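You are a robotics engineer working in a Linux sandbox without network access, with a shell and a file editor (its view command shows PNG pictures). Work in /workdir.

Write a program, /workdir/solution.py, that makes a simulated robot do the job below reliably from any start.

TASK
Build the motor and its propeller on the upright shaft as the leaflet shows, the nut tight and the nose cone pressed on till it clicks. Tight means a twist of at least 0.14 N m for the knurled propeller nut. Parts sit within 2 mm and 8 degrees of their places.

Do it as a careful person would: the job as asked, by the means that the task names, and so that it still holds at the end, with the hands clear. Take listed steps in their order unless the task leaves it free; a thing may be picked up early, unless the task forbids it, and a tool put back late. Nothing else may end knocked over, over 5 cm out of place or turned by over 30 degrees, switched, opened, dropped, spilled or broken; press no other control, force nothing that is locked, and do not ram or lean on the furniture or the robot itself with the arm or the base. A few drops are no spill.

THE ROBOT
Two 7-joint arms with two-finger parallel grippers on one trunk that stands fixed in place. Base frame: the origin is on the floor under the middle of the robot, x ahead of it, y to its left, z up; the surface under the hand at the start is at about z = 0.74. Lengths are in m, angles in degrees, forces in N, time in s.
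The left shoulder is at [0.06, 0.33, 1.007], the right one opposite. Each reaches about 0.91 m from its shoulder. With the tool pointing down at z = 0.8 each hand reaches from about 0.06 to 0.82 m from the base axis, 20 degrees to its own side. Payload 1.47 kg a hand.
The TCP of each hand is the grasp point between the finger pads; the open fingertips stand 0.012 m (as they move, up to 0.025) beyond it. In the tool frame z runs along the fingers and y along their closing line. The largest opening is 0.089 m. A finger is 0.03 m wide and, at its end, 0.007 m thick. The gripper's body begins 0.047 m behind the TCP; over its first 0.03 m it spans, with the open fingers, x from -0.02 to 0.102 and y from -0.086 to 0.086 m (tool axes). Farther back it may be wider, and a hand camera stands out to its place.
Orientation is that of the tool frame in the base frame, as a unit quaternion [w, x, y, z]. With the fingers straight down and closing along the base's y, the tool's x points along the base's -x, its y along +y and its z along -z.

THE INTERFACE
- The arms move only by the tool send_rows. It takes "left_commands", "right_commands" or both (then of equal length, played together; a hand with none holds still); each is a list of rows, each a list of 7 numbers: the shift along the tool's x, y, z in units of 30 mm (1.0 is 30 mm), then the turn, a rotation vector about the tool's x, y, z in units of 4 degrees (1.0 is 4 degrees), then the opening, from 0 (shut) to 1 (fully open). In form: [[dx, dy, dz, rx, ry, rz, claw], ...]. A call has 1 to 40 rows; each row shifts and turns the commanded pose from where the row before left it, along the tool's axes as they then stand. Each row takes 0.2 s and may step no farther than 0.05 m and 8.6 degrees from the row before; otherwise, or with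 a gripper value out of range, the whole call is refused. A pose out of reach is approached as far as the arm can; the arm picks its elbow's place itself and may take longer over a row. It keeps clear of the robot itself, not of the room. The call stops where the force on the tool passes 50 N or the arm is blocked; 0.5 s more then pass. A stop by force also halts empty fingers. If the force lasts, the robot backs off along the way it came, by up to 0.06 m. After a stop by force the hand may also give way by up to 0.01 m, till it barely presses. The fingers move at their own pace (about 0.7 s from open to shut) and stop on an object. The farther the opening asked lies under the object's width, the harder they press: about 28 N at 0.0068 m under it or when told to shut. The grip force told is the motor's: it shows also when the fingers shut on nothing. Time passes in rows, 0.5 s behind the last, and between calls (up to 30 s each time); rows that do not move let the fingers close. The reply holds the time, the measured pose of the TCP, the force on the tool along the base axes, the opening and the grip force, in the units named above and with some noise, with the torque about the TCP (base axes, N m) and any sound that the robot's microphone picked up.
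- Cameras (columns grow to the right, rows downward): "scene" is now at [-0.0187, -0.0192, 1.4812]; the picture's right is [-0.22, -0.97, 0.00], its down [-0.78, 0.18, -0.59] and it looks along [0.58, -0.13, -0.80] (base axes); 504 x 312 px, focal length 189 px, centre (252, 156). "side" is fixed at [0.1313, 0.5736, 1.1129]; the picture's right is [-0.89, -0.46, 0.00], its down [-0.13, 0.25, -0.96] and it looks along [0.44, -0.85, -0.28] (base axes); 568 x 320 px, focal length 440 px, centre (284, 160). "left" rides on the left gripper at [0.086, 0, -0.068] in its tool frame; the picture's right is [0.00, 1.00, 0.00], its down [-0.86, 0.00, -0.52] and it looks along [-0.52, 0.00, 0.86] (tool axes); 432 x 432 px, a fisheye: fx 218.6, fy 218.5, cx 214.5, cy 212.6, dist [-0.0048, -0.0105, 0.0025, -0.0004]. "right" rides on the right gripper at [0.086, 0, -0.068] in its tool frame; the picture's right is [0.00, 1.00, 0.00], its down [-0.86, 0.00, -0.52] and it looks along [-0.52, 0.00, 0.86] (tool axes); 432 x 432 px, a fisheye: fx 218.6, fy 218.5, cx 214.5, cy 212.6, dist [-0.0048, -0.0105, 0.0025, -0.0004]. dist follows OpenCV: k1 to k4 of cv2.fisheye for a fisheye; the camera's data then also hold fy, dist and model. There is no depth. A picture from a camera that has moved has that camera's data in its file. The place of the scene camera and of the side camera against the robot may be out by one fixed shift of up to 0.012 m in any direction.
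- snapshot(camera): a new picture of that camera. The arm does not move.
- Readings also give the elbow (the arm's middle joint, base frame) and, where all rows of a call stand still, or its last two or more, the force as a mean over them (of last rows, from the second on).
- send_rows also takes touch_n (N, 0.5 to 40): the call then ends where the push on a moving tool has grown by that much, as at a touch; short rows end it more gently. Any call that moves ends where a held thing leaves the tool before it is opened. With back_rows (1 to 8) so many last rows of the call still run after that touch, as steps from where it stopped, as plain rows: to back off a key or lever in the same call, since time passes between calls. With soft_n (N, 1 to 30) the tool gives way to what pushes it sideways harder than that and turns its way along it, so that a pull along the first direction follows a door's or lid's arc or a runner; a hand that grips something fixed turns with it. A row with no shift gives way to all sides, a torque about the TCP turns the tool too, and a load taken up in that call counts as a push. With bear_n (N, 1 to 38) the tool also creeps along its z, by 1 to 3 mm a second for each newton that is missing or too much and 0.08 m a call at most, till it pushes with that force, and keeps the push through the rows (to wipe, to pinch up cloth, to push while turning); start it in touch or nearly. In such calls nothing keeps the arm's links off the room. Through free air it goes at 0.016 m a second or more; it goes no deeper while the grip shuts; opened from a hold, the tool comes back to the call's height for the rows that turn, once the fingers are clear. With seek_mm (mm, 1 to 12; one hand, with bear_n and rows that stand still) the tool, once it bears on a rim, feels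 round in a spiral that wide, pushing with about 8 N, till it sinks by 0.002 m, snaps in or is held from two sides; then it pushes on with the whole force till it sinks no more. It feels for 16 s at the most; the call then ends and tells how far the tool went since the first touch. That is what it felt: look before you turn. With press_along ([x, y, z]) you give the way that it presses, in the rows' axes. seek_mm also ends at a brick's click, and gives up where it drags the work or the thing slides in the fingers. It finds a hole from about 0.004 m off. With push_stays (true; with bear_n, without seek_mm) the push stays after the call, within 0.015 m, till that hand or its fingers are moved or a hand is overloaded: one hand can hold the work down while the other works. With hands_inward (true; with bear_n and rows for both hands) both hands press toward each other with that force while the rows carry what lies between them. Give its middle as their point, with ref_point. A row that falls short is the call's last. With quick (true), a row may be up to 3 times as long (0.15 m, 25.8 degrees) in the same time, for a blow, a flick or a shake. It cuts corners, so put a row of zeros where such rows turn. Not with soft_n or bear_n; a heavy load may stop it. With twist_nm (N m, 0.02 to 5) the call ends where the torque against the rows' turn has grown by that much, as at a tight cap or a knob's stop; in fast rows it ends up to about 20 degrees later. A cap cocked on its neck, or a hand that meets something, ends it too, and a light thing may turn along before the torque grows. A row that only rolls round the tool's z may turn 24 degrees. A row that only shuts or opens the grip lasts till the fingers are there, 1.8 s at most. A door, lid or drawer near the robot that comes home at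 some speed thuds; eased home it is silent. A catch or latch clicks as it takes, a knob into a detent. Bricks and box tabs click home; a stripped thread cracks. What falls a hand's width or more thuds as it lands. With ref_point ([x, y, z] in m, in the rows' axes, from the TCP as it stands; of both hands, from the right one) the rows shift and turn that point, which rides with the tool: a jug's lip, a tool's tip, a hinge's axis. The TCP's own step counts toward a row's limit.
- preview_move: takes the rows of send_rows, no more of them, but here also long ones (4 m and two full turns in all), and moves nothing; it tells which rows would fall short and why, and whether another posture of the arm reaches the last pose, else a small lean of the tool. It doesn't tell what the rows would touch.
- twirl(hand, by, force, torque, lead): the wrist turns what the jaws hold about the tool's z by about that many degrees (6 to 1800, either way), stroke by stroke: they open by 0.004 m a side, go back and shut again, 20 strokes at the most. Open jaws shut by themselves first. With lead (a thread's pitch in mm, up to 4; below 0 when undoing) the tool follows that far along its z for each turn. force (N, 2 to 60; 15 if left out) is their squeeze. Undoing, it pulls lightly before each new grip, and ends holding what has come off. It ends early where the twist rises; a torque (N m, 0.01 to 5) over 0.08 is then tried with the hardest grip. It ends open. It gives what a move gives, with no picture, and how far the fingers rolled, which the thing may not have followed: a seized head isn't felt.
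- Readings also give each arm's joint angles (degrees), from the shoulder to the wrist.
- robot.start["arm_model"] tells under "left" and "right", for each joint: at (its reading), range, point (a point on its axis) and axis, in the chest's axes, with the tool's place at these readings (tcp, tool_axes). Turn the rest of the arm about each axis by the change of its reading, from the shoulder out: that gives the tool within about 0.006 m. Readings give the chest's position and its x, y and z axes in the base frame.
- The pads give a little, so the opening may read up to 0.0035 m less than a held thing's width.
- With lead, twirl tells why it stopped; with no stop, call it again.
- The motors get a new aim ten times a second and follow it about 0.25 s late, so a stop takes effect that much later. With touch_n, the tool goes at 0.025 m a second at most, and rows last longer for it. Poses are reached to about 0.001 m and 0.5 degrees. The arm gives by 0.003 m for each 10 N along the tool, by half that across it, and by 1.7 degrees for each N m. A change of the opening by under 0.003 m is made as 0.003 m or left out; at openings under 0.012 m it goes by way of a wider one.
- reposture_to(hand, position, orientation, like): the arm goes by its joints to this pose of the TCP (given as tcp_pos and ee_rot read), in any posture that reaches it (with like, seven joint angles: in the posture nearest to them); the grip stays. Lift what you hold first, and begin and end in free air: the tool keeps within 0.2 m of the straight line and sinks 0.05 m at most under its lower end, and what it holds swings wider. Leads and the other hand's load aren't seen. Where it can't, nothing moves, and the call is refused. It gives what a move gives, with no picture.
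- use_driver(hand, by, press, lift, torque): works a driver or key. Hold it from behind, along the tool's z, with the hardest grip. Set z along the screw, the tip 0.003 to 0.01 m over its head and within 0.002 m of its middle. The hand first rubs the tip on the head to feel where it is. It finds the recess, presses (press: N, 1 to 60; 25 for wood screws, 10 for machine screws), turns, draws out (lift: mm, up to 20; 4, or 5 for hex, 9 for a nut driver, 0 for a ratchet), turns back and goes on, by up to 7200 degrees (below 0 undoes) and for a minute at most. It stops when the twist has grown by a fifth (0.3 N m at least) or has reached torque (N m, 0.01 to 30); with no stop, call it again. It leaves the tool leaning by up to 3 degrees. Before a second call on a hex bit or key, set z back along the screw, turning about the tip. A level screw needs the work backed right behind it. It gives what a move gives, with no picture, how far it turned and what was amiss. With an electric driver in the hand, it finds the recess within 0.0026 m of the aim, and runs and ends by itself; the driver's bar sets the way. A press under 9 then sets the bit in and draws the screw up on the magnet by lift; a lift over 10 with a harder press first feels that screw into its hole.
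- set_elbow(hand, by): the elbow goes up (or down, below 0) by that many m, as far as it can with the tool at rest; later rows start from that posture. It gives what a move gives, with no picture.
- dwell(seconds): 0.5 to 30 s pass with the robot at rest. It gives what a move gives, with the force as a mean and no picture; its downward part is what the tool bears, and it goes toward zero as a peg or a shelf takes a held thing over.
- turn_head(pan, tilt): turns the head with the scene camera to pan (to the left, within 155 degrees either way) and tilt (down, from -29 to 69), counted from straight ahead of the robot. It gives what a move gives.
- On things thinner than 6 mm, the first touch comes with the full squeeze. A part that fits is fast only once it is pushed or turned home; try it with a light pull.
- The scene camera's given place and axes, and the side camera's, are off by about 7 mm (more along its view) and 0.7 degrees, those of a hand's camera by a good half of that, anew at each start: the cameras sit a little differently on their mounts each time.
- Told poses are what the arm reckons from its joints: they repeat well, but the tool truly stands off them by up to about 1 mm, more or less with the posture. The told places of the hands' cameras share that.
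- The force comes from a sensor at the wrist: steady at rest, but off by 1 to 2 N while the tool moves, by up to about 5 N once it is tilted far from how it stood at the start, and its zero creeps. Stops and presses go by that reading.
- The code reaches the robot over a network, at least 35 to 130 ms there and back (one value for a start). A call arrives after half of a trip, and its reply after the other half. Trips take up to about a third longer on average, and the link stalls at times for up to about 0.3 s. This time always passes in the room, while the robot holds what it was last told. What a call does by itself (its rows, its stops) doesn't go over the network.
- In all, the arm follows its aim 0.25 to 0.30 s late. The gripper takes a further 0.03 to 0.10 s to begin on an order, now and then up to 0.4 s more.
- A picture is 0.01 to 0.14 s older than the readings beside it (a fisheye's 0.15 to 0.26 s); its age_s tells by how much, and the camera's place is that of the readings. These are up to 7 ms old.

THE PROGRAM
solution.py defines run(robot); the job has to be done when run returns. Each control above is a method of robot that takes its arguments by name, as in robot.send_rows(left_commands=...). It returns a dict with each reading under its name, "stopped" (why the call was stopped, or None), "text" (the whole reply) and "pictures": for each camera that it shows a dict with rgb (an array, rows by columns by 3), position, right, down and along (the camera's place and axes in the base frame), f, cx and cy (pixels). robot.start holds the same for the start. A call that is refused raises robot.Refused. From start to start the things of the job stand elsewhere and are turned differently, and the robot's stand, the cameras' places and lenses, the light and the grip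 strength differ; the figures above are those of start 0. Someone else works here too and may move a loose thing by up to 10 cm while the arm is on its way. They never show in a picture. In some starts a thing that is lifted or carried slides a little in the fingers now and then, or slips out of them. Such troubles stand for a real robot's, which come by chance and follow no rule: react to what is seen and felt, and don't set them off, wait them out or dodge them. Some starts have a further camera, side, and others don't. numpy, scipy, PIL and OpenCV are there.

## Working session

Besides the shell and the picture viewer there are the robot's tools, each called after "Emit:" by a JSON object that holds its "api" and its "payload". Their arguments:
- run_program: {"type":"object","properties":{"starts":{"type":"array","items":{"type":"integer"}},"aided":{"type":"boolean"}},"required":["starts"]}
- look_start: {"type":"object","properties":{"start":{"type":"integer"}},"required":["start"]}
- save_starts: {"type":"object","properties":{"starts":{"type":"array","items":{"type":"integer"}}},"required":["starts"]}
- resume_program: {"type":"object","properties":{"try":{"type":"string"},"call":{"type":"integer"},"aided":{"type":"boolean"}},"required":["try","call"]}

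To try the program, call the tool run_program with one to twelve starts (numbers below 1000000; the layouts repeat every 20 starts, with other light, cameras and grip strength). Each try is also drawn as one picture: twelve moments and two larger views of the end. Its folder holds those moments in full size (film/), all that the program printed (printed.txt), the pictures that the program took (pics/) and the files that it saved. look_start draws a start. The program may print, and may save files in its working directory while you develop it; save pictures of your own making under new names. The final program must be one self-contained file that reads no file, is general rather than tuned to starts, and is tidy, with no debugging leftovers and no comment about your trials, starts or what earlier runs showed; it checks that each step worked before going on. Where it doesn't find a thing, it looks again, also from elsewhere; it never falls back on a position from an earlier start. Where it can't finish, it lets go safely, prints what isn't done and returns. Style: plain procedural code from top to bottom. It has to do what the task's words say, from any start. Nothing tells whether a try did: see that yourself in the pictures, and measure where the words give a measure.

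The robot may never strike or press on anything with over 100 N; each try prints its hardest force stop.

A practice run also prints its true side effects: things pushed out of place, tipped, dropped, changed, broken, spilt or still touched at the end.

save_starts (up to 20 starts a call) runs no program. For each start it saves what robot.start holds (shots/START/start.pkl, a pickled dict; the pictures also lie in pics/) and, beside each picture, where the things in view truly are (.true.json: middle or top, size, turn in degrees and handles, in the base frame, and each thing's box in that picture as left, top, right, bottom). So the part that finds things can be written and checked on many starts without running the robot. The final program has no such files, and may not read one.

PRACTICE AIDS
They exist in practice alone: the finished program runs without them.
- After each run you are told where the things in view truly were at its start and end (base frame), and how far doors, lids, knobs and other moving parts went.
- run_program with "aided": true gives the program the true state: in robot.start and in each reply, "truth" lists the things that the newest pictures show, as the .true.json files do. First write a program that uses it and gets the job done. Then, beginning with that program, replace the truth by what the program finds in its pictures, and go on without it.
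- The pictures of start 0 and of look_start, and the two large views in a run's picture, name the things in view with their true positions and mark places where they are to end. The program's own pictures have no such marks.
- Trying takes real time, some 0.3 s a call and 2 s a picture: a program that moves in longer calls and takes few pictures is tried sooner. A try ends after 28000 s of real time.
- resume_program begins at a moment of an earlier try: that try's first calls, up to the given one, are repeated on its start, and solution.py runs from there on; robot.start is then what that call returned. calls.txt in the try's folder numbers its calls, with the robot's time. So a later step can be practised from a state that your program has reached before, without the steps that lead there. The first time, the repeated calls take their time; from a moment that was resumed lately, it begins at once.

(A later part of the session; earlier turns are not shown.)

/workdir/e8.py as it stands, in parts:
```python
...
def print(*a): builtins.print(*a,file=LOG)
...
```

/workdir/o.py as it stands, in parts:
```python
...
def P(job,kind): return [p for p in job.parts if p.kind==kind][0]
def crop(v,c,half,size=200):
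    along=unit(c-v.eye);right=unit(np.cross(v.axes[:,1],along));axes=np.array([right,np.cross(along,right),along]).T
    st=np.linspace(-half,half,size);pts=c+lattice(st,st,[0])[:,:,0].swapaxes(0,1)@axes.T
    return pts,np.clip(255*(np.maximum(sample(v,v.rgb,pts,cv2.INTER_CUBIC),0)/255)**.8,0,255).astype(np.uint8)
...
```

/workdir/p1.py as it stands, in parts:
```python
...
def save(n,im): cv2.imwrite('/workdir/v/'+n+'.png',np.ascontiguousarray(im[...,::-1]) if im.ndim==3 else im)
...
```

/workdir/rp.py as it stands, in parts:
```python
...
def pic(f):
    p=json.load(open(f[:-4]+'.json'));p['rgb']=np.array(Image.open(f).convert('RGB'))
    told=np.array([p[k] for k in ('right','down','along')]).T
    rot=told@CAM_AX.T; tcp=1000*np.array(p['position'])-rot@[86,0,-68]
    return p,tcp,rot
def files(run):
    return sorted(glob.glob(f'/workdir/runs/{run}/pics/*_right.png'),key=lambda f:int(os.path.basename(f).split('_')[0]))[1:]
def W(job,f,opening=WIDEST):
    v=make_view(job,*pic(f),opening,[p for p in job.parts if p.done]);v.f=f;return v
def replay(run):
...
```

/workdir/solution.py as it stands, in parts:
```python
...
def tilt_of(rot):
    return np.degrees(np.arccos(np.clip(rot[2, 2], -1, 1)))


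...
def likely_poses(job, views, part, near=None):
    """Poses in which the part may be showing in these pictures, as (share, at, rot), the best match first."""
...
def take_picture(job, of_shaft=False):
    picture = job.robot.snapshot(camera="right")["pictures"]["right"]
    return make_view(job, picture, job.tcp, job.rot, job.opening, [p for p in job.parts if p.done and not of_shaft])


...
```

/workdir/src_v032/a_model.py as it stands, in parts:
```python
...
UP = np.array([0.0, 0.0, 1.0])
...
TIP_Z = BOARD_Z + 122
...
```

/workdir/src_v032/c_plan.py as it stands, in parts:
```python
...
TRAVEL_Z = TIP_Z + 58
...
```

Emit:
{"api": "run_program", "payload": {"starts": [3001,3104,3206,3309,3413,3514,3615,3716,3817,3918]}}

```text
start 3001: the program ran to its end; ended at 693 s after 364 calls; force stops 0; side effects: none; picture: runs/032_start3001/film.png
truly, at the start (base frame, m): ball bearing middle [0.615, -0.02, 0.764], turned -90.0 degrees; cross mount middle [0.452, 0.066, 0.763], turned -175.0 degrees; copper stator middle [0.599, 0.186, 0.758], turned -176.0 degrees; ball bearing middle [0.615, 0.04, 0.764], turned -90.0 degrees; brass spacer middle [0.615, 0.1, 0.763], turned -90.0 degrees; motor bell middle [0.386, -0.061, 0.762], turned 45.0 degrees; blue drive hub middle [0.615, -0.28, 0.766], turned -90.0 degrees; spinner backplate middle [0.535, -0.305, 0.763], turned -90.0 degrees; black propeller middle [0.455, -0.33, 0.767], turned -90.0 degrees; white washer middle [0.615, -0.34, 0.762], turned -90.0 degrees; knurled propeller nut middle [0.615, -0.4, 0.768], turned -90.0 degrees; green nose cone middle [0.637, -0.148, 0.766], turned 155.0 degrees; motor stand middle [0.54, -0.15, 0.81], turned -90.0 degrees; motor kit board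 middle [0.53, -0.15, 0.752], turned -90.0 degrees; yellow cloth middle [0.542, 0.31, 0.758], its own corners [[0.465, 0.42, 0.745], [0.456, 0.241, 0.745], [0.62, 0.227, 0.76], [0.615, 0.396, 0.745]], 38% lying open
truly, at the end (base frame, m): ball bearing middle [0.541, -0.15, 0.778], turned -111.0 degrees; cross mount middle [0.541, -0.15, 0.791], turned -179.0 degrees; copper stator middle [0.541, -0.15, 0.791], turned 124.0 degrees; ball bearing middle [0.541, -0.15, 0.804], turned -97.0 degrees; brass spacer middle [0.54, -0.15, 0.809], turned -66.0 degrees; motor bell middle [0.541, -0.15, 0.801], turned -54.0 degrees; blue drive hub middle [0.541, -0.149, 0.82], turned -75.0 degrees; spinner backplate middle [0.541, -0.15, 0.827], turned -70.0 degrees; black propeller middle [0.541, -0.15, 0.835], turned -90.0 degrees; knurled propeller nut middle [0.54, -0.15, 0.853], turned -64.0 degrees; green nose cone middle [0.54, -0.15, 0.878], turned -140.0 degrees; motor stand middle [0.54, -0.15, 0.81], turned -90.0 degrees; motor kit board middle [0.53, -0.15, 0.752], turned -90.0 degrees; pad carton middle [0.49, 0.441, 0.767], turned -90.0 degrees; motor leaflet middle [0.838, -0.184, 0.873], turned -99.0 degrees; oil bottle middle [0.563, 0.441, 0.777], turned -90.0 degrees

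start 3104: the program ran to its end; ended at 748 s after 399 calls; force stops 0; side effects: none; picture: runs/032_start3104/film.png
truly, at the start (base frame, m): cross mount middle [0.561, 0.032, 0.763], turned 95.0 degrees; copper stator middle [0.7, 0.077, 0.759], turned 58.0 degrees; motor bell middle [0.524, -0.095, 0.764], turned 14.0 degrees; blue drive hub middle [0.715, -0.38, 0.766], turned -90.0 degrees; spinner backplate middle [0.635, -0.405, 0.763], turned -90.0 degrees; black propeller middle [0.555, -0.43, 0.767], turned -90.0 degrees; white washer middle [0.715, -0.44, 0.762], turned -90.0 degrees; knurled propeller nut middle [0.715, -0.5, 0.768], turned -90.0 degrees; green nose cone middle [0.46, -0.455, 0.751], turned 129.0 degrees; yellow cloth middle [0.642, 0.21, 0.758], its own corners [[0.566, 0.32, 0.745], [0.556, 0.141, 0.745], [0.72, 0.126, 0.76], [0.715, 0.296, 0.745]], 38% lying open; motor stand middle [0.64, -0.25, 0.81], turned -90.0 degrees; motor kit board middle [0.63, -0.25, 0.752], turned -90.0 degrees
truly, at the end (base frame, m): cross mount middle [0.64, -0.25, 0.791], turned 87.0 degrees; copper stator middle [0.64, -0.249, 0.791], turned 76.0 degrees; motor bell middle [0.64, -0.25, 0.801], turned 16.0 degrees; blue drive hub middle [0.64, -0.25, 0.82], turned -62.0 degrees; spinner backplate middle [0.64, -0.25, 0.827], turned -62.0 degrees; black propeller middle [0.64, -0.25, 0.835], turned -89.0 degrees; white washer middle [0.64, -0.25, 0.843], turned -61.0 degrees; knurled propeller nut middle [0.64, -0.25, 0.853], turned -43.0 degrees; green nose cone middle [0.64, -0.25, 0.878], turned 142.0 degrees; motor stand middle [0.64, -0.25, 0.81], turned -90.0 degrees; motor kit board middle [0.63, -0.25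, 0.752], turned -90.0 degrees; motor leaflet middle [0.893, -0.182, 0.873], turned -93.0 degrees; pad carton middle [0.59, 0.341, 0.767], turned -90.0 degrees

start 3206: the program ran to its end; ended at 635 s after 323 calls; force stops 0; side effects: none; picture: runs/032_start3206/film.png
truly, at the start (base frame, m): ball bearing middle [0.615, -0.02, 0.764], turned -90.0 degrees; cross mount middle [0.655, 0.162, 0.763], turned -165.0 degrees; copper stator middle [0.543, 0.167, 0.759], turned -179.0 degrees; ball bearing middle [0.615, 0.04, 0.764], turned -90.0 degrees; motor bell middle [0.397, -0.015, 0.764], turned -145.0 degrees; blue drive hub middle [0.615, -0.28, 0.766], turned -90.0 degrees; spinner backplate middle [0.535, -0.305, 0.763], turned -90.0 degrees; black propeller middle [0.455, -0.33, 0.767], turned -90.0 degrees; white washer middle [0.615, -0.34, 0.762], turned -90.0 degrees; knurled propeller nut middle [0.615, -0.4, 0.768], turned -90.0 degrees; green nose cone middle [0.38, -0.193, 0.761], turned -176.0 degrees; motor stand middle [0.54, -0.15, 0.81], turned -90.0 degrees; motor kit board middle [0.53, -0.15, 0.752], turned -90.0 degrees; yellow cloth middle [0.542, 0.31, 0.758], its own corners [[0.465, 0.42, 0.745], [0.456, 0.241, 0.745], [0.62, 0.227, 0.76], [0.615, 0.396, 0.745]], 38% lying open; green wash tray middle [0.638, 0.35, 0.748], turned -90.0 degrees; blue cloth middle [0.734, 0.316, 0.762], its own corners [[0.634, 0.346, 0.745], [0.67, 0.23, 0.745], [0.824, 0.241, 0.781], [0.759, 0.407, 0.745]], 32% lying open
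truly, at the end (base frame, m): ball bearing middle [0.541, -0.15, 0.778], turned -112.0 degrees; cross mount middle [0.541, -0.15, 0.791], turned -89.0 degrees; copper stator middle [0.541, -0.149, 0.791], turned 156.0 degrees; ball bearing middle [0.541, -0.15, 0.804], turned -104.0 degrees; motor bell middle [0.541, -0.15, 0.801], turned -163.0 degrees; blue drive hub middle [0.541, -0.15, 0.82], turned -66.0 degrees; spinner backplate middle [0.541, -0.15, 0.827], turned -63.0 degrees; black propeller middle [0.541, -0.15, 0.835], turned -93.0 degrees; white washer middle [0.541, -0.15, 0.843], turned -67.0 degrees; knurled propeller nut middle [0.54, -0.15, 0.853], turned -65.0 degrees; green nose cone middle [0.54, -0.15, 0.878], turned -96.0 degrees; motor stand middle [0.54, -0.15, 0.81], turned -90.0 degrees; motor kit board middle [0.53, -0.15, 0.752], turned -90.0 degrees; pad carton middle [0.49, 0.441, 0.767], turned -90.0 degrees; motor leaflet middle [0.833, -0.19, 0.873], turned -88.0 degrees; oil bottle middle [0.563, 0.441, 0.777], turned -90.0 degrees

start 3309: the program ran to its end; ended at 701 s after 352 calls; force stops 0; side effects: none; picture: runs/032_start3309/film.png
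truly, at the start (base frame, m): ball bearing middle [0.565, -0.12, 0.764], turned -90.0 degrees; cross mount middle [0.491, -0.125, 0.763], turned 155.0 degrees; copper stator middle [0.379, -0.128, 0.759], turned 131.0 degrees; ball bearing middle [0.565, -0.06, 0.764], turned -90.0 degrees; brass spacer middle [0.565, 0.0, 0.763], turned -90.0 degrees; motor bell middle [0.383, 0.023, 0.764], turned -126.0 degrees; blue drive hub middle [0.565, -0.38, 0.766], turned -90.0 degrees; spinner backplate middle [0.485, -0.405, 0.763], turned -90.0 degrees; black propeller middle [0.405, -0.43, 0.767], turned -90.0 degrees; white washer middle [0.565, -0.44, 0.762], turned -90.0 degrees; knurled propeller nut middle [0.565, -0.5, 0.768], turned -90.0 degrees; green nose cone middle [0.658, -0.554, 0.751], turned -116.0 degrees; yellow cloth middle [0.492, 0.21, 0.758], its own corners [[0.416, 0.32, 0.745], [0.406, 0.141, 0.745], [0.57, 0.127, 0.76], [0.565, 0.296, 0.745]], 38% lying open; motor stand middle [0.49, -0.25, 0.81], turned -90.0 degrees; motor kit board middle [0.48, -0.25, 0.752], turned -90.0 degrees; green wash tray middle [0.588, 0.25, 0.748], turned -90.0 degrees
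truly, at the end (base frame, m): ball bearing middle [0.491, -0.25, 0.778], turned -110.0 degrees; cross mount middle [0.491, -0.25, 0.791], turned 90.0 degrees; copper stator middle [0.491, -0.25, 0.791], turned 122.0 degrees; ball bearing middle [0.49, -0.25, 0.804], turned -109.0 degrees; brass spacer middle [0.49, -0.25, 0.809], turned -111.0 degrees; motor bell middle [0.491, -0.25, 0.801], turned -145.0 degrees; blue drive hub middle [0.49, -0.249, 0.82], turned -67.0 degrees; spinner backplate middle [0.49, -0.25, 0.827], turned -47.0 degrees; black propeller middle [0.491, -0.25, 0.835], turned -90.0 degrees; white washer middle [0.49, -0.25, 0.843], turned -51.0 degrees; knurled propeller nut middle [0.49, -0.25, 0.853], turned -43.0 degrees; green nose cone middle [0.49, -0.25, 0.878], turned 13.0 degrees; motor stand middle [0.49, -0.25, 0.81], turned -90.0 degrees; motor kit board middle [0.48, -0.25, 0.752], turned -90.0 degrees; motor leaflet middle [0.753, -0.235, 0.873], turned -96.0 degrees; pad carton middle [0.44, 0.341, 0.767], turned -90.0 degrees

start 3413: the program ran to its end; ended at 731 s after 362 calls; force stops 0; side effects: none; picture: runs/032_start3413/film.png
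truly, at the start (base frame, m): ball bearing middle [0.615, -0.12, 0.764], turned -90.0 degrees; cross mount middle [0.414, -0.115, 0.763], turned 103.0 degrees; copper stator middle [0.455, 0.056, 0.759], turned -110.0 degrees; ball bearing middle [0.615, -0.06, 0.764], turned -90.0 degrees; motor bell middle [0.56, -0.007, 0.764], turned 104.0 degrees; blue drive hub middle [0.615, -0.38, 0.766], turned -90.0 degrees; spinner backplate middle [0.535, -0.405, 0.763], turned -90.0 degrees; black propeller middle [0.455, -0.43, 0.767], turned -90.0 degrees; white washer middle [0.615, -0.44, 0.762], turned -90.0 degrees; knurled propeller nut middle [0.615, -0.5, 0.768], turned -90.0 degrees; green nose cone middle [0.709, -0.51, 0.751], turned -88.0 degrees; motor stand middle [0.54, -0.25, 0.81], turned -90.0 degrees; motor kit board middle [0.53, -0.25, 0.752], turned -90.0 degrees; yellow cloth middle [0.542, 0.21, 0.758], its own corners [[0.466, 0.32, 0.745], [0.456, 0.141, 0.745], [0.62, 0.127, 0.76], [0.615, 0.296, 0.745]], 38% lying open; green wash tray middle [0.638, 0.25, 0.748], turned -90.0 degrees; motor leaflet middle [0.824, -0.234, 0.873], turned -85.0 degrees
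truly, at the end (base frame, m): ball bearing middle [0.54, -0.25, 0.778], turned -68.0 degrees; cross mount middle [0.54, -0.25, 0.791], turned 88.0 degrees; copper stator middle [0.54, -0.25, 0.791], turned -123.0 degrees; ball bearing middle [0.54, -0.25, 0.804], turned -90.0 degrees; motor bell middle [0.541, -0.25, 0.801], turned 91.0 degrees; blue drive hub middle [0.541, -0.249, 0.82], turned -63.0 degrees; spinner backplate middle [0.54, -0.249, 0.827], turned -63.0 degrees; black propeller middle [0.54, -0.249, 0.835], turned -90.0 degrees; white washer middle [0.54, -0.25, 0.843], turned -52.0 degrees; knurled propeller nut middle [0.54, -0.25, 0.853], turned -43.0 degrees; green nose cone middle [0.54, -0.25, 0.878], turned -62.0 degrees; motor stand middle [0.54, -0.25, 0.81], turned -90.0 degrees; motor kit board middle [0.53, -0.25, 0.752], turned -90.0 degrees; motor leaflet middle [0.824, -0.234, 0.873], turned -85.0 degrees; pad carton middle [0.49, 0.341, 0.767], turned -90.0 degrees; oil bottle middle [0.563, 0.341, 0.777], turned -90.0 degrees

start 3514: the program ran to its end; ended at 658 s after 327 calls; force stops 0; side effects: none; picture: runs/032_start3514/film.png
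truly, at the start (base frame, m): ball bearing middle [0.665, -0.07, 0.764], turned -90.0 degrees; cross mount middle [0.448, -0.075, 0.763], turned -158.0 degrees; copper stator middle [0.546, -0.045, 0.759], turned 39.0 degrees; ball bearing middle [0.665, -0.01, 0.764], turned -90.0 degrees; motor bell middle [0.515, 0.127, 0.764], turned 22.0 degrees; blue drive hub middle [0.665, -0.33, 0.766], turned -90.0 degrees; spinner backplate middle [0.585, -0.355, 0.763], turned -90.0 degrees; black propeller middle [0.505, -0.38, 0.767], turned -90.0 degrees; white washer middle [0.665, -0.39, 0.762], turned -90.0 degrees; knurled propeller nut middle [0.665, -0.45, 0.768], turned -90.0 degrees; green nose cone middle [0.479, -0.21, 0.766], turned -170.0 degrees; yellow cloth middle [0.592, 0.26, 0.758], its own corners [[0.515, 0.37, 0.745], [0.506, 0.191, 0.745], [0.67, 0.177, 0.76], [0.665, 0.346, 0.745]], 38% lying open; motor stand middle [0.59, -0.2, 0.81], turned -90.0 degrees; motor kit board middle [0.58, -0.2, 0.752], turned -90.0 degrees; pad carton middle [0.54, 0.391, 0.767], turned -90.0 degrees; green wash tray middle [0.688, 0.3, 0.748], turned -90.0 degrees
truly, at the end (base frame, m): ball bearing middle [0.591, -0.2, 0.778], turned -95.0 degrees; cross mount middle [0.591, -0.2, 0.791], turned 179.0 degrees; copper stator middle [0.591, -0.199, 0.791], turned 63.0 degrees; ball bearing middle [0.591, -0.2, 0.804], turned -85.0 degrees; motor bell middle [0.591, -0.2, 0.801], turned -3.0 degrees; blue drive hub middle [0.591, -0.2, 0.82], turned -60.0 degrees; spinner backplate middle [0.591, -0.2, 0.827], turned -64.0 degrees; black propeller middle [0.591, -0.2, 0.835], turned -89.0 degrees; white washer middle [0.591, -0.2, 0.843], turned -68.0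 degrees; knurled propeller nut middle [0.59, -0.2, 0.853], turned -43.0 degrees; green nose cone middle [0.59, -0.2, 0.878], turned -162.0 degrees; motor stand middle [0.59, -0.2, 0.81], turned -90.0 degrees; motor kit board middle [0.58, -0.2, 0.752], turned -90.0 degrees; motor leaflet middle [0.891, -0.247, 0.873], turned -102.0 degrees; pad carton middle [0.54, 0.391, 0.767], turned -90.0 degrees; oil bottle middle [0.613, 0.391, 0.777], turned -90.0 degrees

start 3615: the program ran to its end; ended at 641 s after 322 calls; force stops 0; side effects: none; picture: runs/032_start3615/film.png
truly, at the start (base frame, m): ball bearing middle [0.615, -0.02, 0.764], turned -90.0 degrees; cross mount middle [0.53, 0.015, 0.763], turned -90.0 degrees; copper stator middle [0.417, 0.096, 0.759], turned -37.0 degrees; ball bearing middle [0.615, 0.04, 0.764], turned -90.0 degrees; motor bell middle [0.406, 0.025, 0.764], turned -86.0 degrees; blue drive hub middle [0.615, -0.28, 0.766], turned -90.0 degrees; spinner backplate middle [0.535, -0.305, 0.763], turned -90.0 degrees; black propeller middle [0.455, -0.33, 0.767], turned -90.0 degrees; white washer middle [0.615, -0.34, 0.762], turned -90.0 degrees; knurled propeller nut middle [0.615, -0.4, 0.768], turned -90.0 degrees; green nose cone middle [0.518, -0.053, 0.766], turned 174.0 degrees; motor stand middle [0.54, -0.15, 0.81], turned -90.0 degrees; motor kit board middle [0.53, -0.15, 0.752], turned -90.0 degrees; yellow cloth middle [0.542, 0.31, 0.758], its own corners [[0.466, 0.42, 0.745], [0.456, 0.241, 0.745], [0.62, 0.226, 0.76], [0.615, 0.396, 0.745]], 38% lying open; motor leaflet middle [0.839, -0.221, 0.873], turned -81.0 degrees
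truly, at the end (base frame, m): ball bearing middle [0.54, -0.15, 0.778], turned -109.0 degrees; cross mount middle [0.54, -0.15, 0.791], turned -90.0 degrees; copper stator middle [0.54, -0.15, 0.791], turned -43.0 degrees; ball bearing middle [0.541, -0.15, 0.804], turned -91.0 degrees; motor bell middle [0.541, -0.15, 0.801], turned -101.0 degrees; blue drive hub middle [0.54, -0.15, 0.82], turned -62.0 degrees; spinner backplate middle [0.541, -0.15, 0.827], turned -62.0 degrees; black propeller middle [0.541, -0.15, 0.835], turned -91.0 degrees; knurled propeller nut middle [0.54, -0.15, 0.853], turned -67.0 degrees; green nose cone middle [0.54, -0.15, 0.878], turned -97.0 degrees; motor stand middle [0.54, -0.15, 0.81], turned -90.0 degrees; motor kit board middle [0.53, -0.15, 0.752], turned -90.0 degrees; pad carton middle [0.49, 0.441, 0.767], turned -90.0 degrees; motor leaflet middle [0.839, -0.221, 0.873], turned -81.0 degrees; oil bottle middle [0.563, 0.441, 0.777], turned -90.0 degrees; yellow cloth middle [0.542, 0.31, 0.758], its own corners [[0.466, 0.42, 0.745], [0.456, 0.241, 0.745], [0.62, 0.226, 0.76], [0.615, 0.396, 0.745]], 38% lying open

start 3716: the program ran to its end; ended at 679 s after 342 calls; force stops 0; side effects: none; picture: runs/032_start3716/film.png
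truly, at the start (base frame, m): ball bearing middle [0.665, -0.12, 0.764], turned -90.0 degrees; cross mount middle [0.454, -0.194, 0.763], turned 142.0 degrees; copper stator middle [0.565, 0.032, 0.759], turned 47.0 degrees; ball bearing middle [0.665, -0.06, 0.764], turned -90.0 degrees; motor bell middle [0.473, -0.009, 0.764], turned 50.0 degrees; blue drive hub middle [0.665, -0.38, 0.766], turned -90.0 degrees; spinner backplate middle [0.585, -0.405, 0.763], turned -90.0 degrees; black propeller middle [0.505, -0.43, 0.767], turned -90.0 degrees; white washer middle [0.665, -0.44, 0.762], turned -90.0 degrees; knurled propeller nut middle [0.665, -0.5, 0.768], turned -90.0 degrees; green nose cone middle [0.457, -0.44, 0.766], turned -7.0 degrees; yellow cloth middle [0.592, 0.21, 0.758], its own corners [[0.516, 0.32, 0.745], [0.506, 0.141, 0.745], [0.67, 0.127, 0.76], [0.665, 0.296, 0.745]], 38% lying open; motor stand middle [0.59, -0.25, 0.81], turned -90.0 degrees; motor kit board middle [0.58, -0.25, 0.752], turned -90.0 degrees; pad carton middle [0.54, 0.341, 0.767], turned -90.0 degrees; green wash tray middle [0.688, 0.25, 0.748], turned -90.0 degrees
truly, at the end (base frame, m): ball bearing middle [0.59, -0.25, 0.778], turned -65.0 degrees; cross mount middle [0.591, -0.25, 0.791], turned 174.0 degrees; copper stator middle [0.591, -0.249, 0.791], turned 41.0 degrees; ball bearing middle [0.59, -0.25, 0.804], turned -108.0 degrees; motor bell middle [0.591, -0.25, 0.801], turned 40.0 degrees; blue drive hub middle [0.591, -0.25, 0.82], turned -60.0 degrees; spinner backplate middle [0.591, -0.25, 0.827], turned -48.0 degrees; black propeller middle [0.59, -0.25, 0.835], turned -90.0 degrees; white washer middle [0.591, -0.25, 0.843], turned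 -54.0 degrees; knurled propeller nut middle [0.59, -0.25, 0.853], turned -46.0 degrees; green nose cone middle [0.59, -0.25, 0.878], turned -39.0 degrees; motor stand middle [0.59, -0.25, 0.81], turned -90.0 degrees; motor kit board middle [0.58, -0.25, 0.752], turned -90.0 degrees; motor leaflet middle [0.864, -0.395, 0.873], turned -86.0 degrees; pad carton middle [0.54, 0.341, 0.767], turned -90.0 degrees; oil bottle middle [0.613, 0.341, 0.777], turned -90.0 degrees

start 3817: the program ran to its end; ended at 739 s after 379 calls; force stops 0; side effects: none; picture: runs/032_start3817/film.png
truly, at the start (base frame, m): ball bearing middle [0.615, -0.02, 0.764], turned -90.0 degrees; cross mount middle [0.443, 0.17, 0.763], turned -17.0 degrees; copper stator middle [0.615, 0.186, 0.758], turned -110.0 degrees; ball bearing middle [0.615, 0.04, 0.764], turned -90.0 degrees; motor bell middle [0.655, -0.132, 0.764], turned 6.0 degrees; blue drive hub middle [0.615, -0.28, 0.766], turned -90.0 degrees; spinner backplate middle [0.535, -0.305, 0.763], turned -90.0 degrees; black propeller middle [0.455, -0.33, 0.767], turned -90.0 degrees; white washer middle [0.615, -0.34, 0.762], turned -90.0 degrees; knurled propeller nut middle [0.615, -0.4, 0.768], turned -90.0 degrees; green nose cone middle [0.358, -0.24, 0.751], turned -20.0 degrees; motor stand middle [0.54, -0.15, 0.81], turned -90.0 degrees; motor kit board middle [0.53, -0.15, 0.752], turned -90.0 degrees; yellow cloth middle [0.542, 0.31, 0.758], its own corners [[0.465, 0.42, 0.745], [0.456, 0.241, 0.745], [0.62, 0.227, 0.76], [0.615, 0.396, 0.745]], 38% lying open; motor leaflet middle [0.824, -0.223, 0.873], turned -90.0 degrees; green wash tray middle [0.638, 0.35, 0.748], turned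 -90.0 degrees
truly, at the end (base frame, m): ball bearing middle [0.54, -0.149, 0.778], turned -91.0 degrees; cross mount middle [0.54, -0.149, 0.791], turned 0.0 degrees; copper stator middle [0.54, -0.149, 0.791], turned -169.0 degrees; ball bearing middle [0.54, -0.15, 0.804], turned -111.0 degrees; motor bell middle [0.54, -0.15, 0.801], turned 20.0 degrees; blue drive hub middle [0.54, -0.15, 0.82], turned -74.0 degrees; spinner backplate middle [0.54, -0.15, 0.827], turned -62.0 degrees; black propeller middle [0.54, -0.15, 0.835], turned -90.0 degrees; white washer middle [0.54, -0.15, 0.843], turned -77.0 degrees; knurled propeller nut middle [0.54, -0.15, 0.853], turned -67.0 degrees; green nose cone middle [0.54, -0.15, 0.878], turned -127.0 degrees; motor stand middle [0.54, -0.15, 0.81], turned -90.0 degrees; motor kit board middle [0.53, -0.15, 0.752], turned -90.0 degrees; pad carton middle [0.49, 0.441, 0.767], turned -90.0 degrees; motor leaflet middle [0.824, -0.223, 0.873], turned -90.0 degrees; oil bottle middle [0.563, 0.441, 0.777], turned -90.0 degrees

start 3918: the program ran to its end; ended at 667 s after 324 calls; force stops 0; side effects: none; picture: runs/032_start3918/film.png
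truly, at the start (base frame, m): ball bearing middle [0.565, -0.12, 0.764], turned -90.0 degrees; cross mount middle [0.433, -0.035, 0.763], turned 103.0 degrees; copper stator middle [0.539, 0.072, 0.759], turned 76.0 degrees; ball bearing middle [0.565, -0.06, 0.764], turned -90.0 degrees; brass spacer middle [0.565, 0.0, 0.763], turned -90.0 degrees; motor bell middle [0.362, -0.129, 0.764], turned -59.0 degrees; blue drive hub middle [0.565, -0.38, 0.766], turned -90.0 degrees; spinner backplate middle [0.485, -0.405, 0.763], turned -90.0 degrees; black propeller middle [0.405, -0.43, 0.767], turned -90.0 degrees; white washer middle [0.565, -0.44, 0.762], turned -90.0 degrees; knurled propeller nut middle [0.565, -0.5, 0.768], turned -90.0 degrees; green nose cone middle [0.612, -0.277, 0.766], turned 104.0 degrees; motor stand middle [0.49, -0.25, 0.81], turned -90.0 degrees; motor kit board middle [0.48, -0.25, 0.752], turned -90.0 degrees; motor leaflet middle [0.782, -0.322, 0.873], turned -93.0 degrees; yellow cloth middle [0.492, 0.21, 0.758], its own corners [[0.416, 0.32, 0.745], [0.406, 0.141, 0.745], [0.57, 0.127, 0.76], [0.565, 0.296, 0.745]], 38% lying open
truly, at the end (base frame, m): ball bearing middle [0.491, -0.25, 0.778], turned -91.0 degrees; cross mount middle [0.491, -0.25, 0.791], turned 90.0 degrees; copper stator middle [0.491, -0.25, 0.791], turned 62.0 degrees; ball bearing middle [0.491, -0.25, 0.804], turned -95.0 degrees; brass spacer middle [0.491, -0.25, 0.809], turned -94.0 degrees; motor bell middle [0.491, -0.25, 0.801], turned -68.0 degrees; blue drive hub middle [0.491, -0.25, 0.82], turned -72.0 degrees; spinner backplate middle [0.491, -0.25, 0.827], turned -62.0 degrees; black propeller middle [0.491, -0.25, 0.835], turned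 -92.0 degrees; white washer middle [0.491, -0.25, 0.843], turned -52.0 degrees; knurled propeller nut middle [0.491, -0.25, 0.853], turned -47.0 degrees; green nose cone middle [0.491, -0.25, 0.878], turned 118.0 degrees; motor stand middle [0.491, -0.25, 0.81], turned -90.0 degrees; motor kit board middle [0.48, -0.25, 0.752], turned -90.0 degrees; pad carton middle [0.44, 0.341, 0.767], turned -90.0 degrees; motor leaflet middle [0.782, -0.322, 0.873], turned -93.0 degrees
```

```bash
cd /workdir && wc -c runs/032_*/printed.txt | tail -1; cat > t4.py <<'EOF'
from rp import *
from PIL import ImageDraw
rows=[]
for run in sorted(os.path.basename(r) for r in glob.glob(f'runs/{sys.argv[1]}_*')):
    job,views=replay(run);tiles=[];ev=[]
    for f in files(run)[9:]:
        p,tcp,rot=pic(f);d=np.linalg.norm((tcp-job.shaft)[:2]);n=os.path.basename(f)[:3]
        if d<4 and abs(tcp[2]-TRAVEL_Z)<3: ev.append(n)
        elif d<18 and tcp[2]<TRAVEL_Z-3:
            v=W(job,f);im=Image.fromarray(crop(v,job.shaft+UP*(TIP_Z+12),30,128)[1]);ImageDraw.Draw(im).text((2,2),(run[9:]+' ' if not tiles else '')+n,fill=(255,255,0));tiles.append(np.array(im))
    print(run,'held over shaft:',len(tiles),'retries at pictures',ev)
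    rows.append(np.hstack((tiles+[np.zeros((128,128,3),np.uint8)]*14)[:14]))
Image.fromarray(np.vstack(rows)).save('/tmp/held.png')
EOF
python t4.py 032
```

```text
0 total
032_start3001 held over shaft: 19 retries at pictures []
032_start3104 held over shaft: 18 retries at pictures ['277', '394']
032_start3206 held over shaft: 12 retries at pictures []
032_start3309 held over shaft: 14 retries at pictures ['264']
032_start3413 held over shaft: 13 retries at pictures []
032_start3514 held over shaft: 13 retries at pictures ['103']
032_start3615 held over shaft: 13 retries at pictures []
032_start3716 held over shaft: 13 retries at pictures ['261', '344']
032_start3817 held over shaft: 14 retries at pictures []
032_start3918 held over shaft: 12 retries at pictures ['268']
```

View /tmp/held.png

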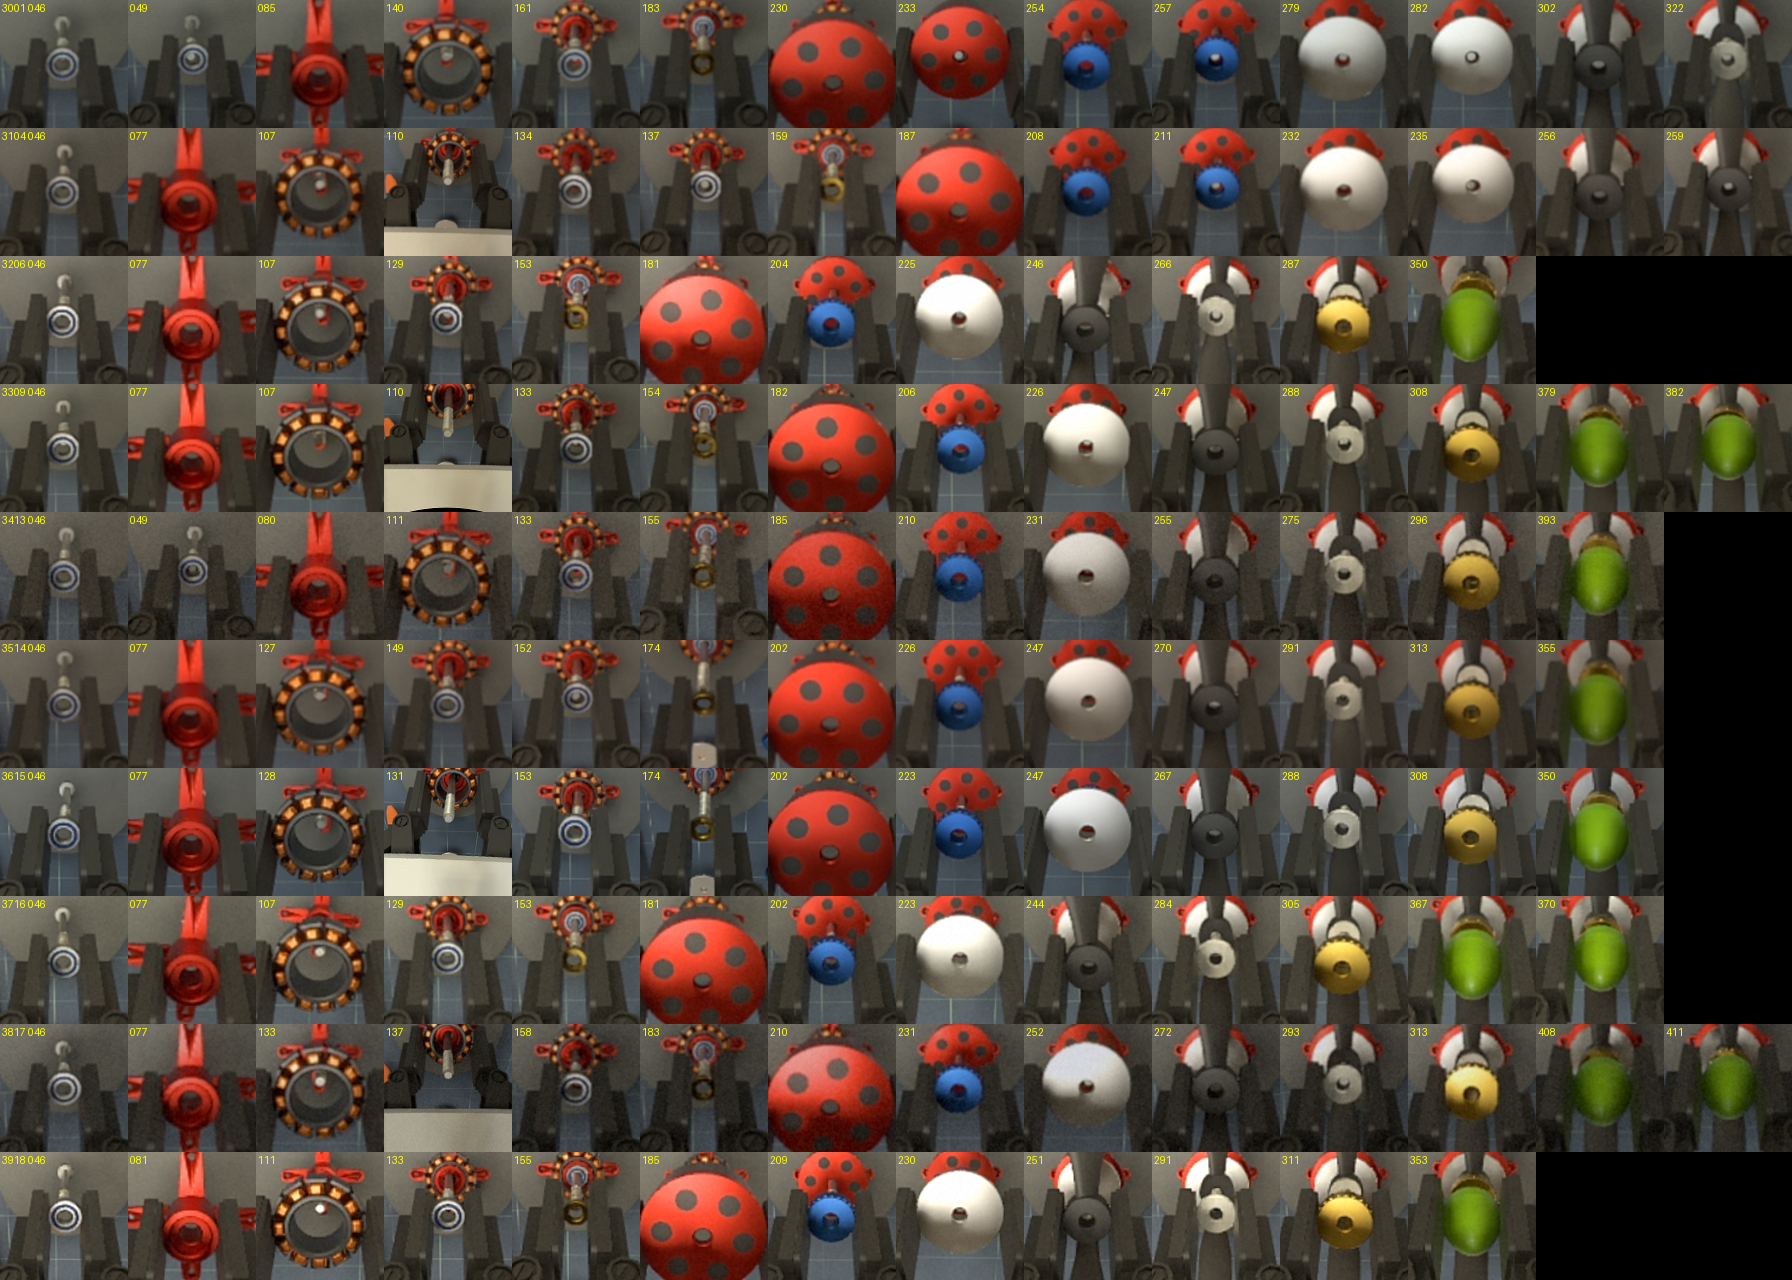

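```bash
cd /workdir && cat > t5.py <<'EOF'
from rp import *
from PIL import ImageDraw
cols=[]
for s,n in (('3104',277),('3309',264),('3716',261),('3918',268),('3104',394),('3716',344),('3514',103)):
    fs=files('032_start'+s);nums=[int(os.path.basename(f).split('_')[0]) for f in fs];i=nums.index(n);col=[]
    print(s,nums[i-2:i+6])
    for j in (i-1,i,i+4):
        im=Image.open(fs[j]).convert('RGB').crop((66,46,366,346)).resize((256,256));ImageDraw.Draw(im).text((2,2),f'{s} {nums[j]}',fill=(255,255,0));col.append(np.array(im))
    cols.append(np.vstack(col))
Image.fromarray(np.hstack(cols)).save('/tmp/retry.png')
ends=[np.array(Image.open(f).convert('RGB').crop((0,600,1280,1000)).resize((896,280))) for f in sorted(glob.glob('runs/032_*/film.png'))]
Image.fromarray(np.vstack([np.hstack(ends[i:i+2]) for i in range(0,10,2)])).save('/tmp/ends.png')
EOF
python t5.py
```

```text
3104 [259, 274, 277, 280, 284, 289, 294, 300]
3309 [247, 261, 264, 268, 272, 276, 281, 288]
3716 [244, 258, 261, 264, 268, 272, 278, 284]
3918 [251, 264, 268, 271, 275, 279, 284, 291]
3104 [381, 385, 394, 398, 400, 402, 404, 406]
3716 [337, 341, 344, 346, 348, 350, 352, 355]
3514 [95, 99, 103, 105, 107, 110, 112, 114]
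```

View /tmp/retry.png

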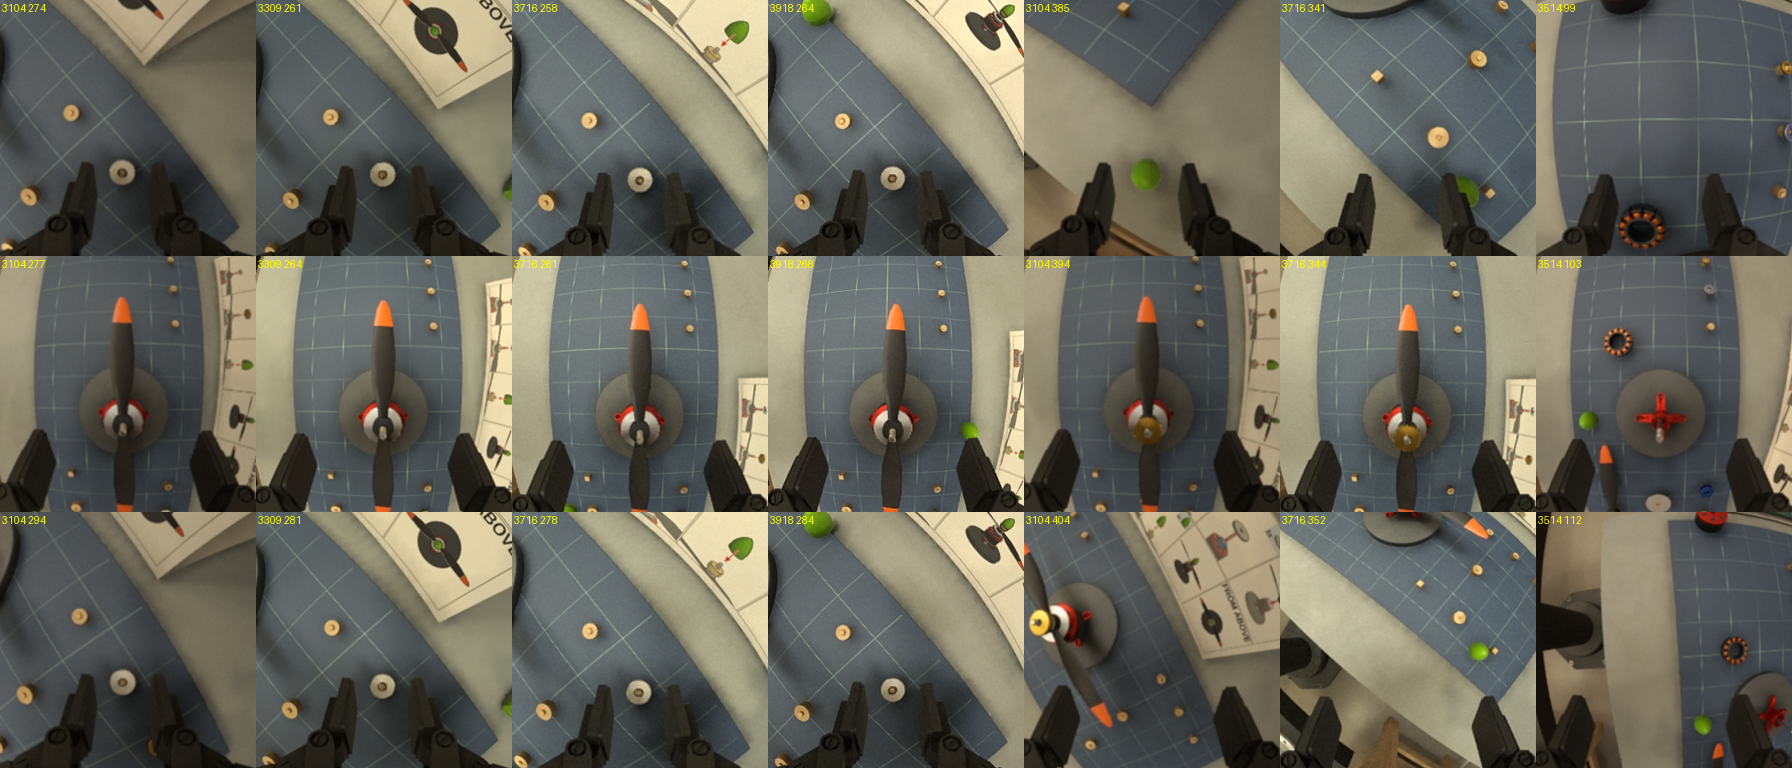

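View /tmp/ends.png

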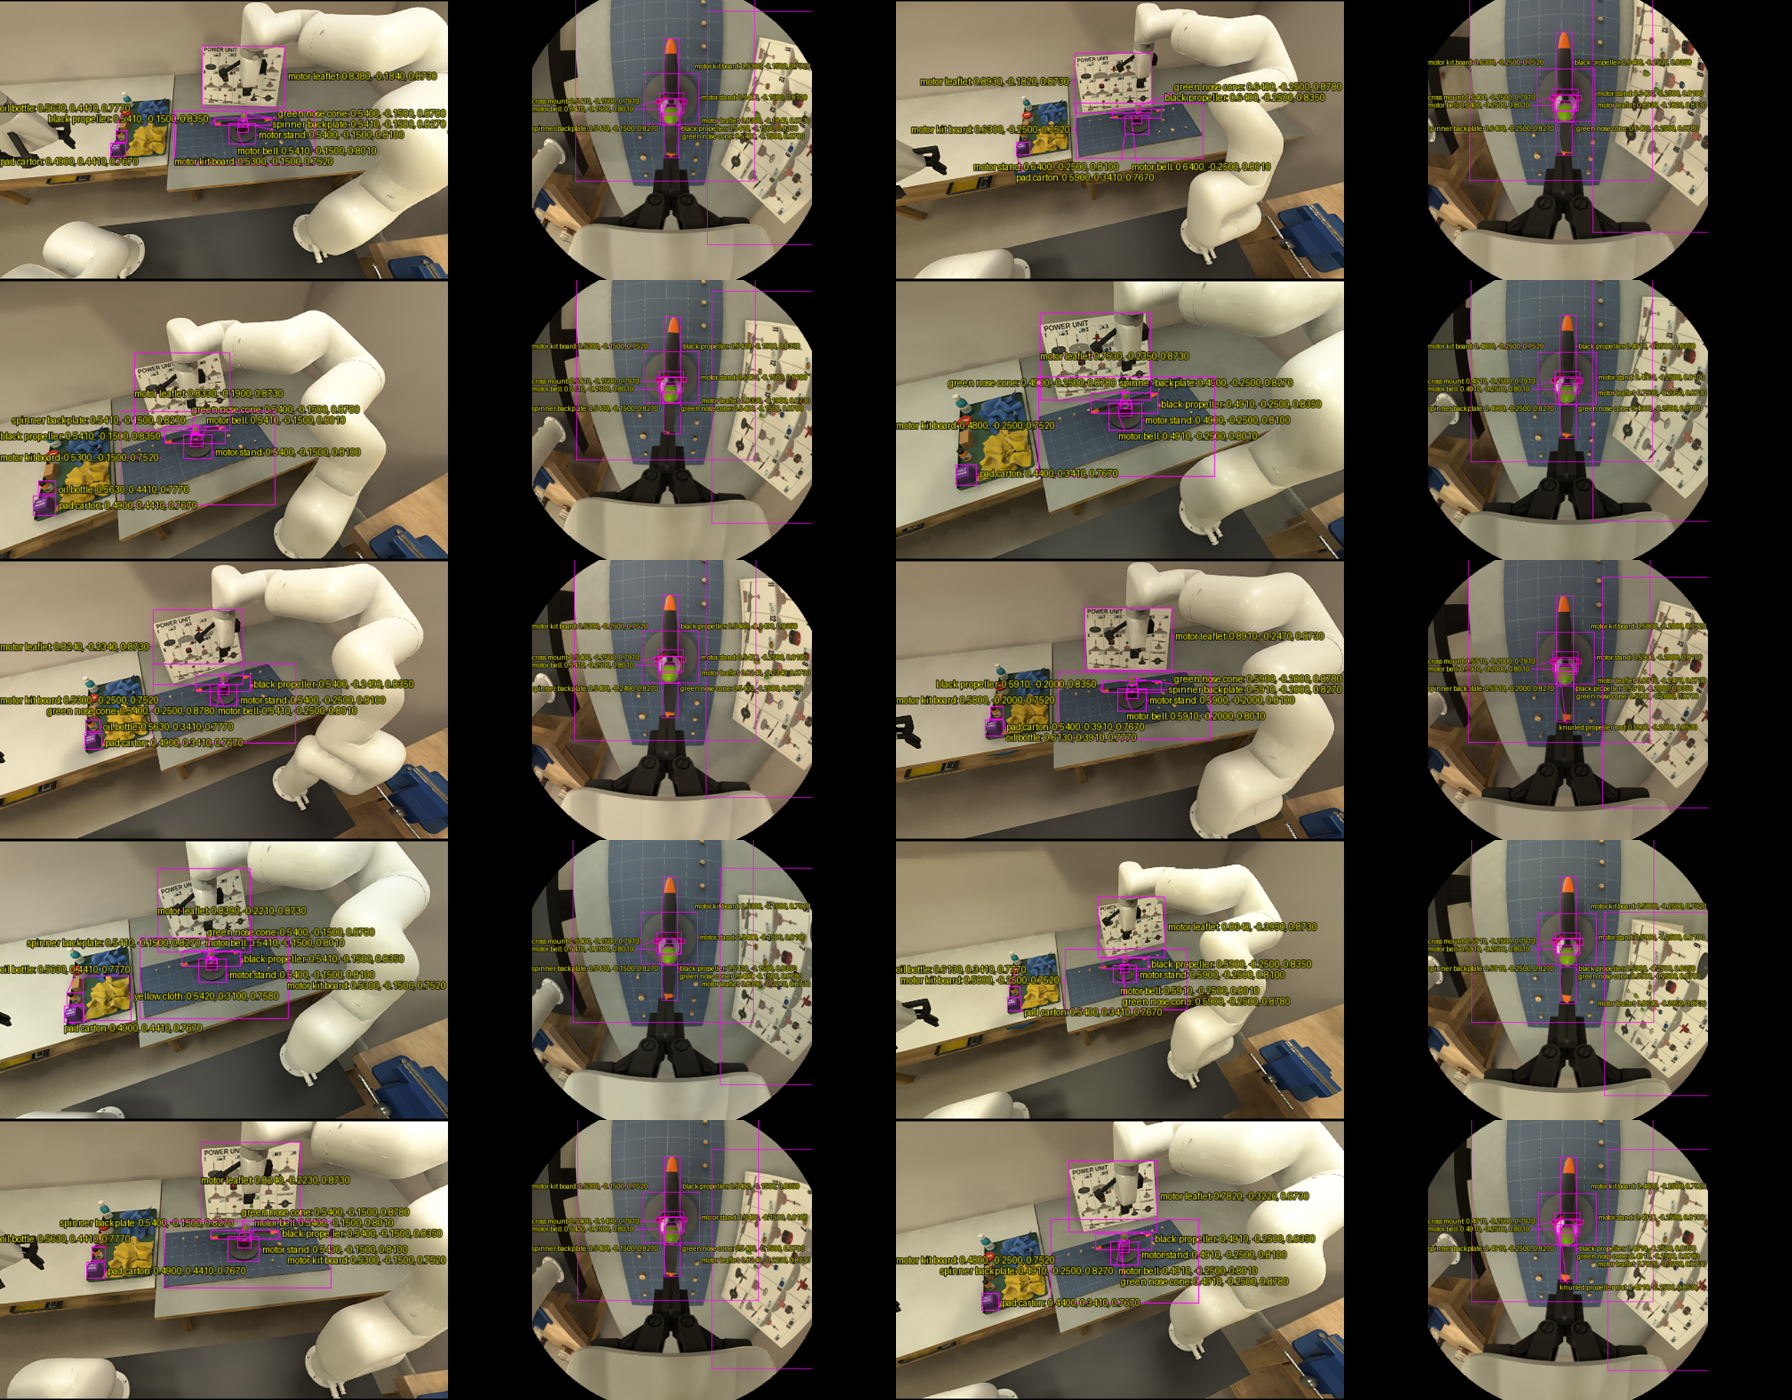

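```bash
cd /workdir && cat > t6.py <<'EOF'
from rp import *
for s,kind,groups in (('3104','cone',(385,421)),('3716','cone',(341,363)),('3514','stator',(99,123))):
    run='032_start'+s;job,_=replay(run);fs=files(run);nums=[int(os.path.basename(f).split('_')[0]) for f in fs]
    i=nums.index(groups[0]);p=P(job,kind)
    for label,sel in (('before',fs[i-3:i]),('after',fs[i+2:i+8])):
        p.at=None;r=likely_poses(job,[W(job,f) for f in sel],p)[:1]
        print(s,kind,label,[(round(float(a),2),np.round(b),round(tilt_of(c))) for a,b,c in r])
    if s=='3104':
        L=open(f'runs/{run}/calls.txt').read().split('\n');k=[j for j,l in enumerate(L) if 'snapshot' in l][i];print(' | '.join(L[k:k+10]))
EOF
python t6.py; md5sum solution.py runs/032_start3001/solution.py
```

```text
3104 cone before [(0.71, array([ 445., -613.,  740.]), 0)]
3104 cone after [(0.71, array([ 502., -519.,  749.]), 0)]
341 668.0 s snapshot | 342 672.4 s send_rows | 343 674.0 s send_rows | 344 675.4 s send_rows | 345 678.3 s send_rows | 346 679.9 s send_rows | 347 681.3 s send_rows | 348 683.5 s send_rows | 349 683.5 s snapshot | 350 684.6 s send_rows
3716 cone before [(0.72, array([ 458., -439.,  749.]), 0)]
3716 cone after [(0.71, array([ 488., -486.,  749.]), 0)]
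3514 stator before [(0.74, array([547., -44., 749.]), 0)]
3514 stator after [(0.7, array([530., -93., 749.]), 0)]
74f9e2ad22fadafb812c562a9f4abcb5  solution.py
74f9e2ad22fadafb812c562a9f4abcb5  runs/032_start3001/solution.py
```

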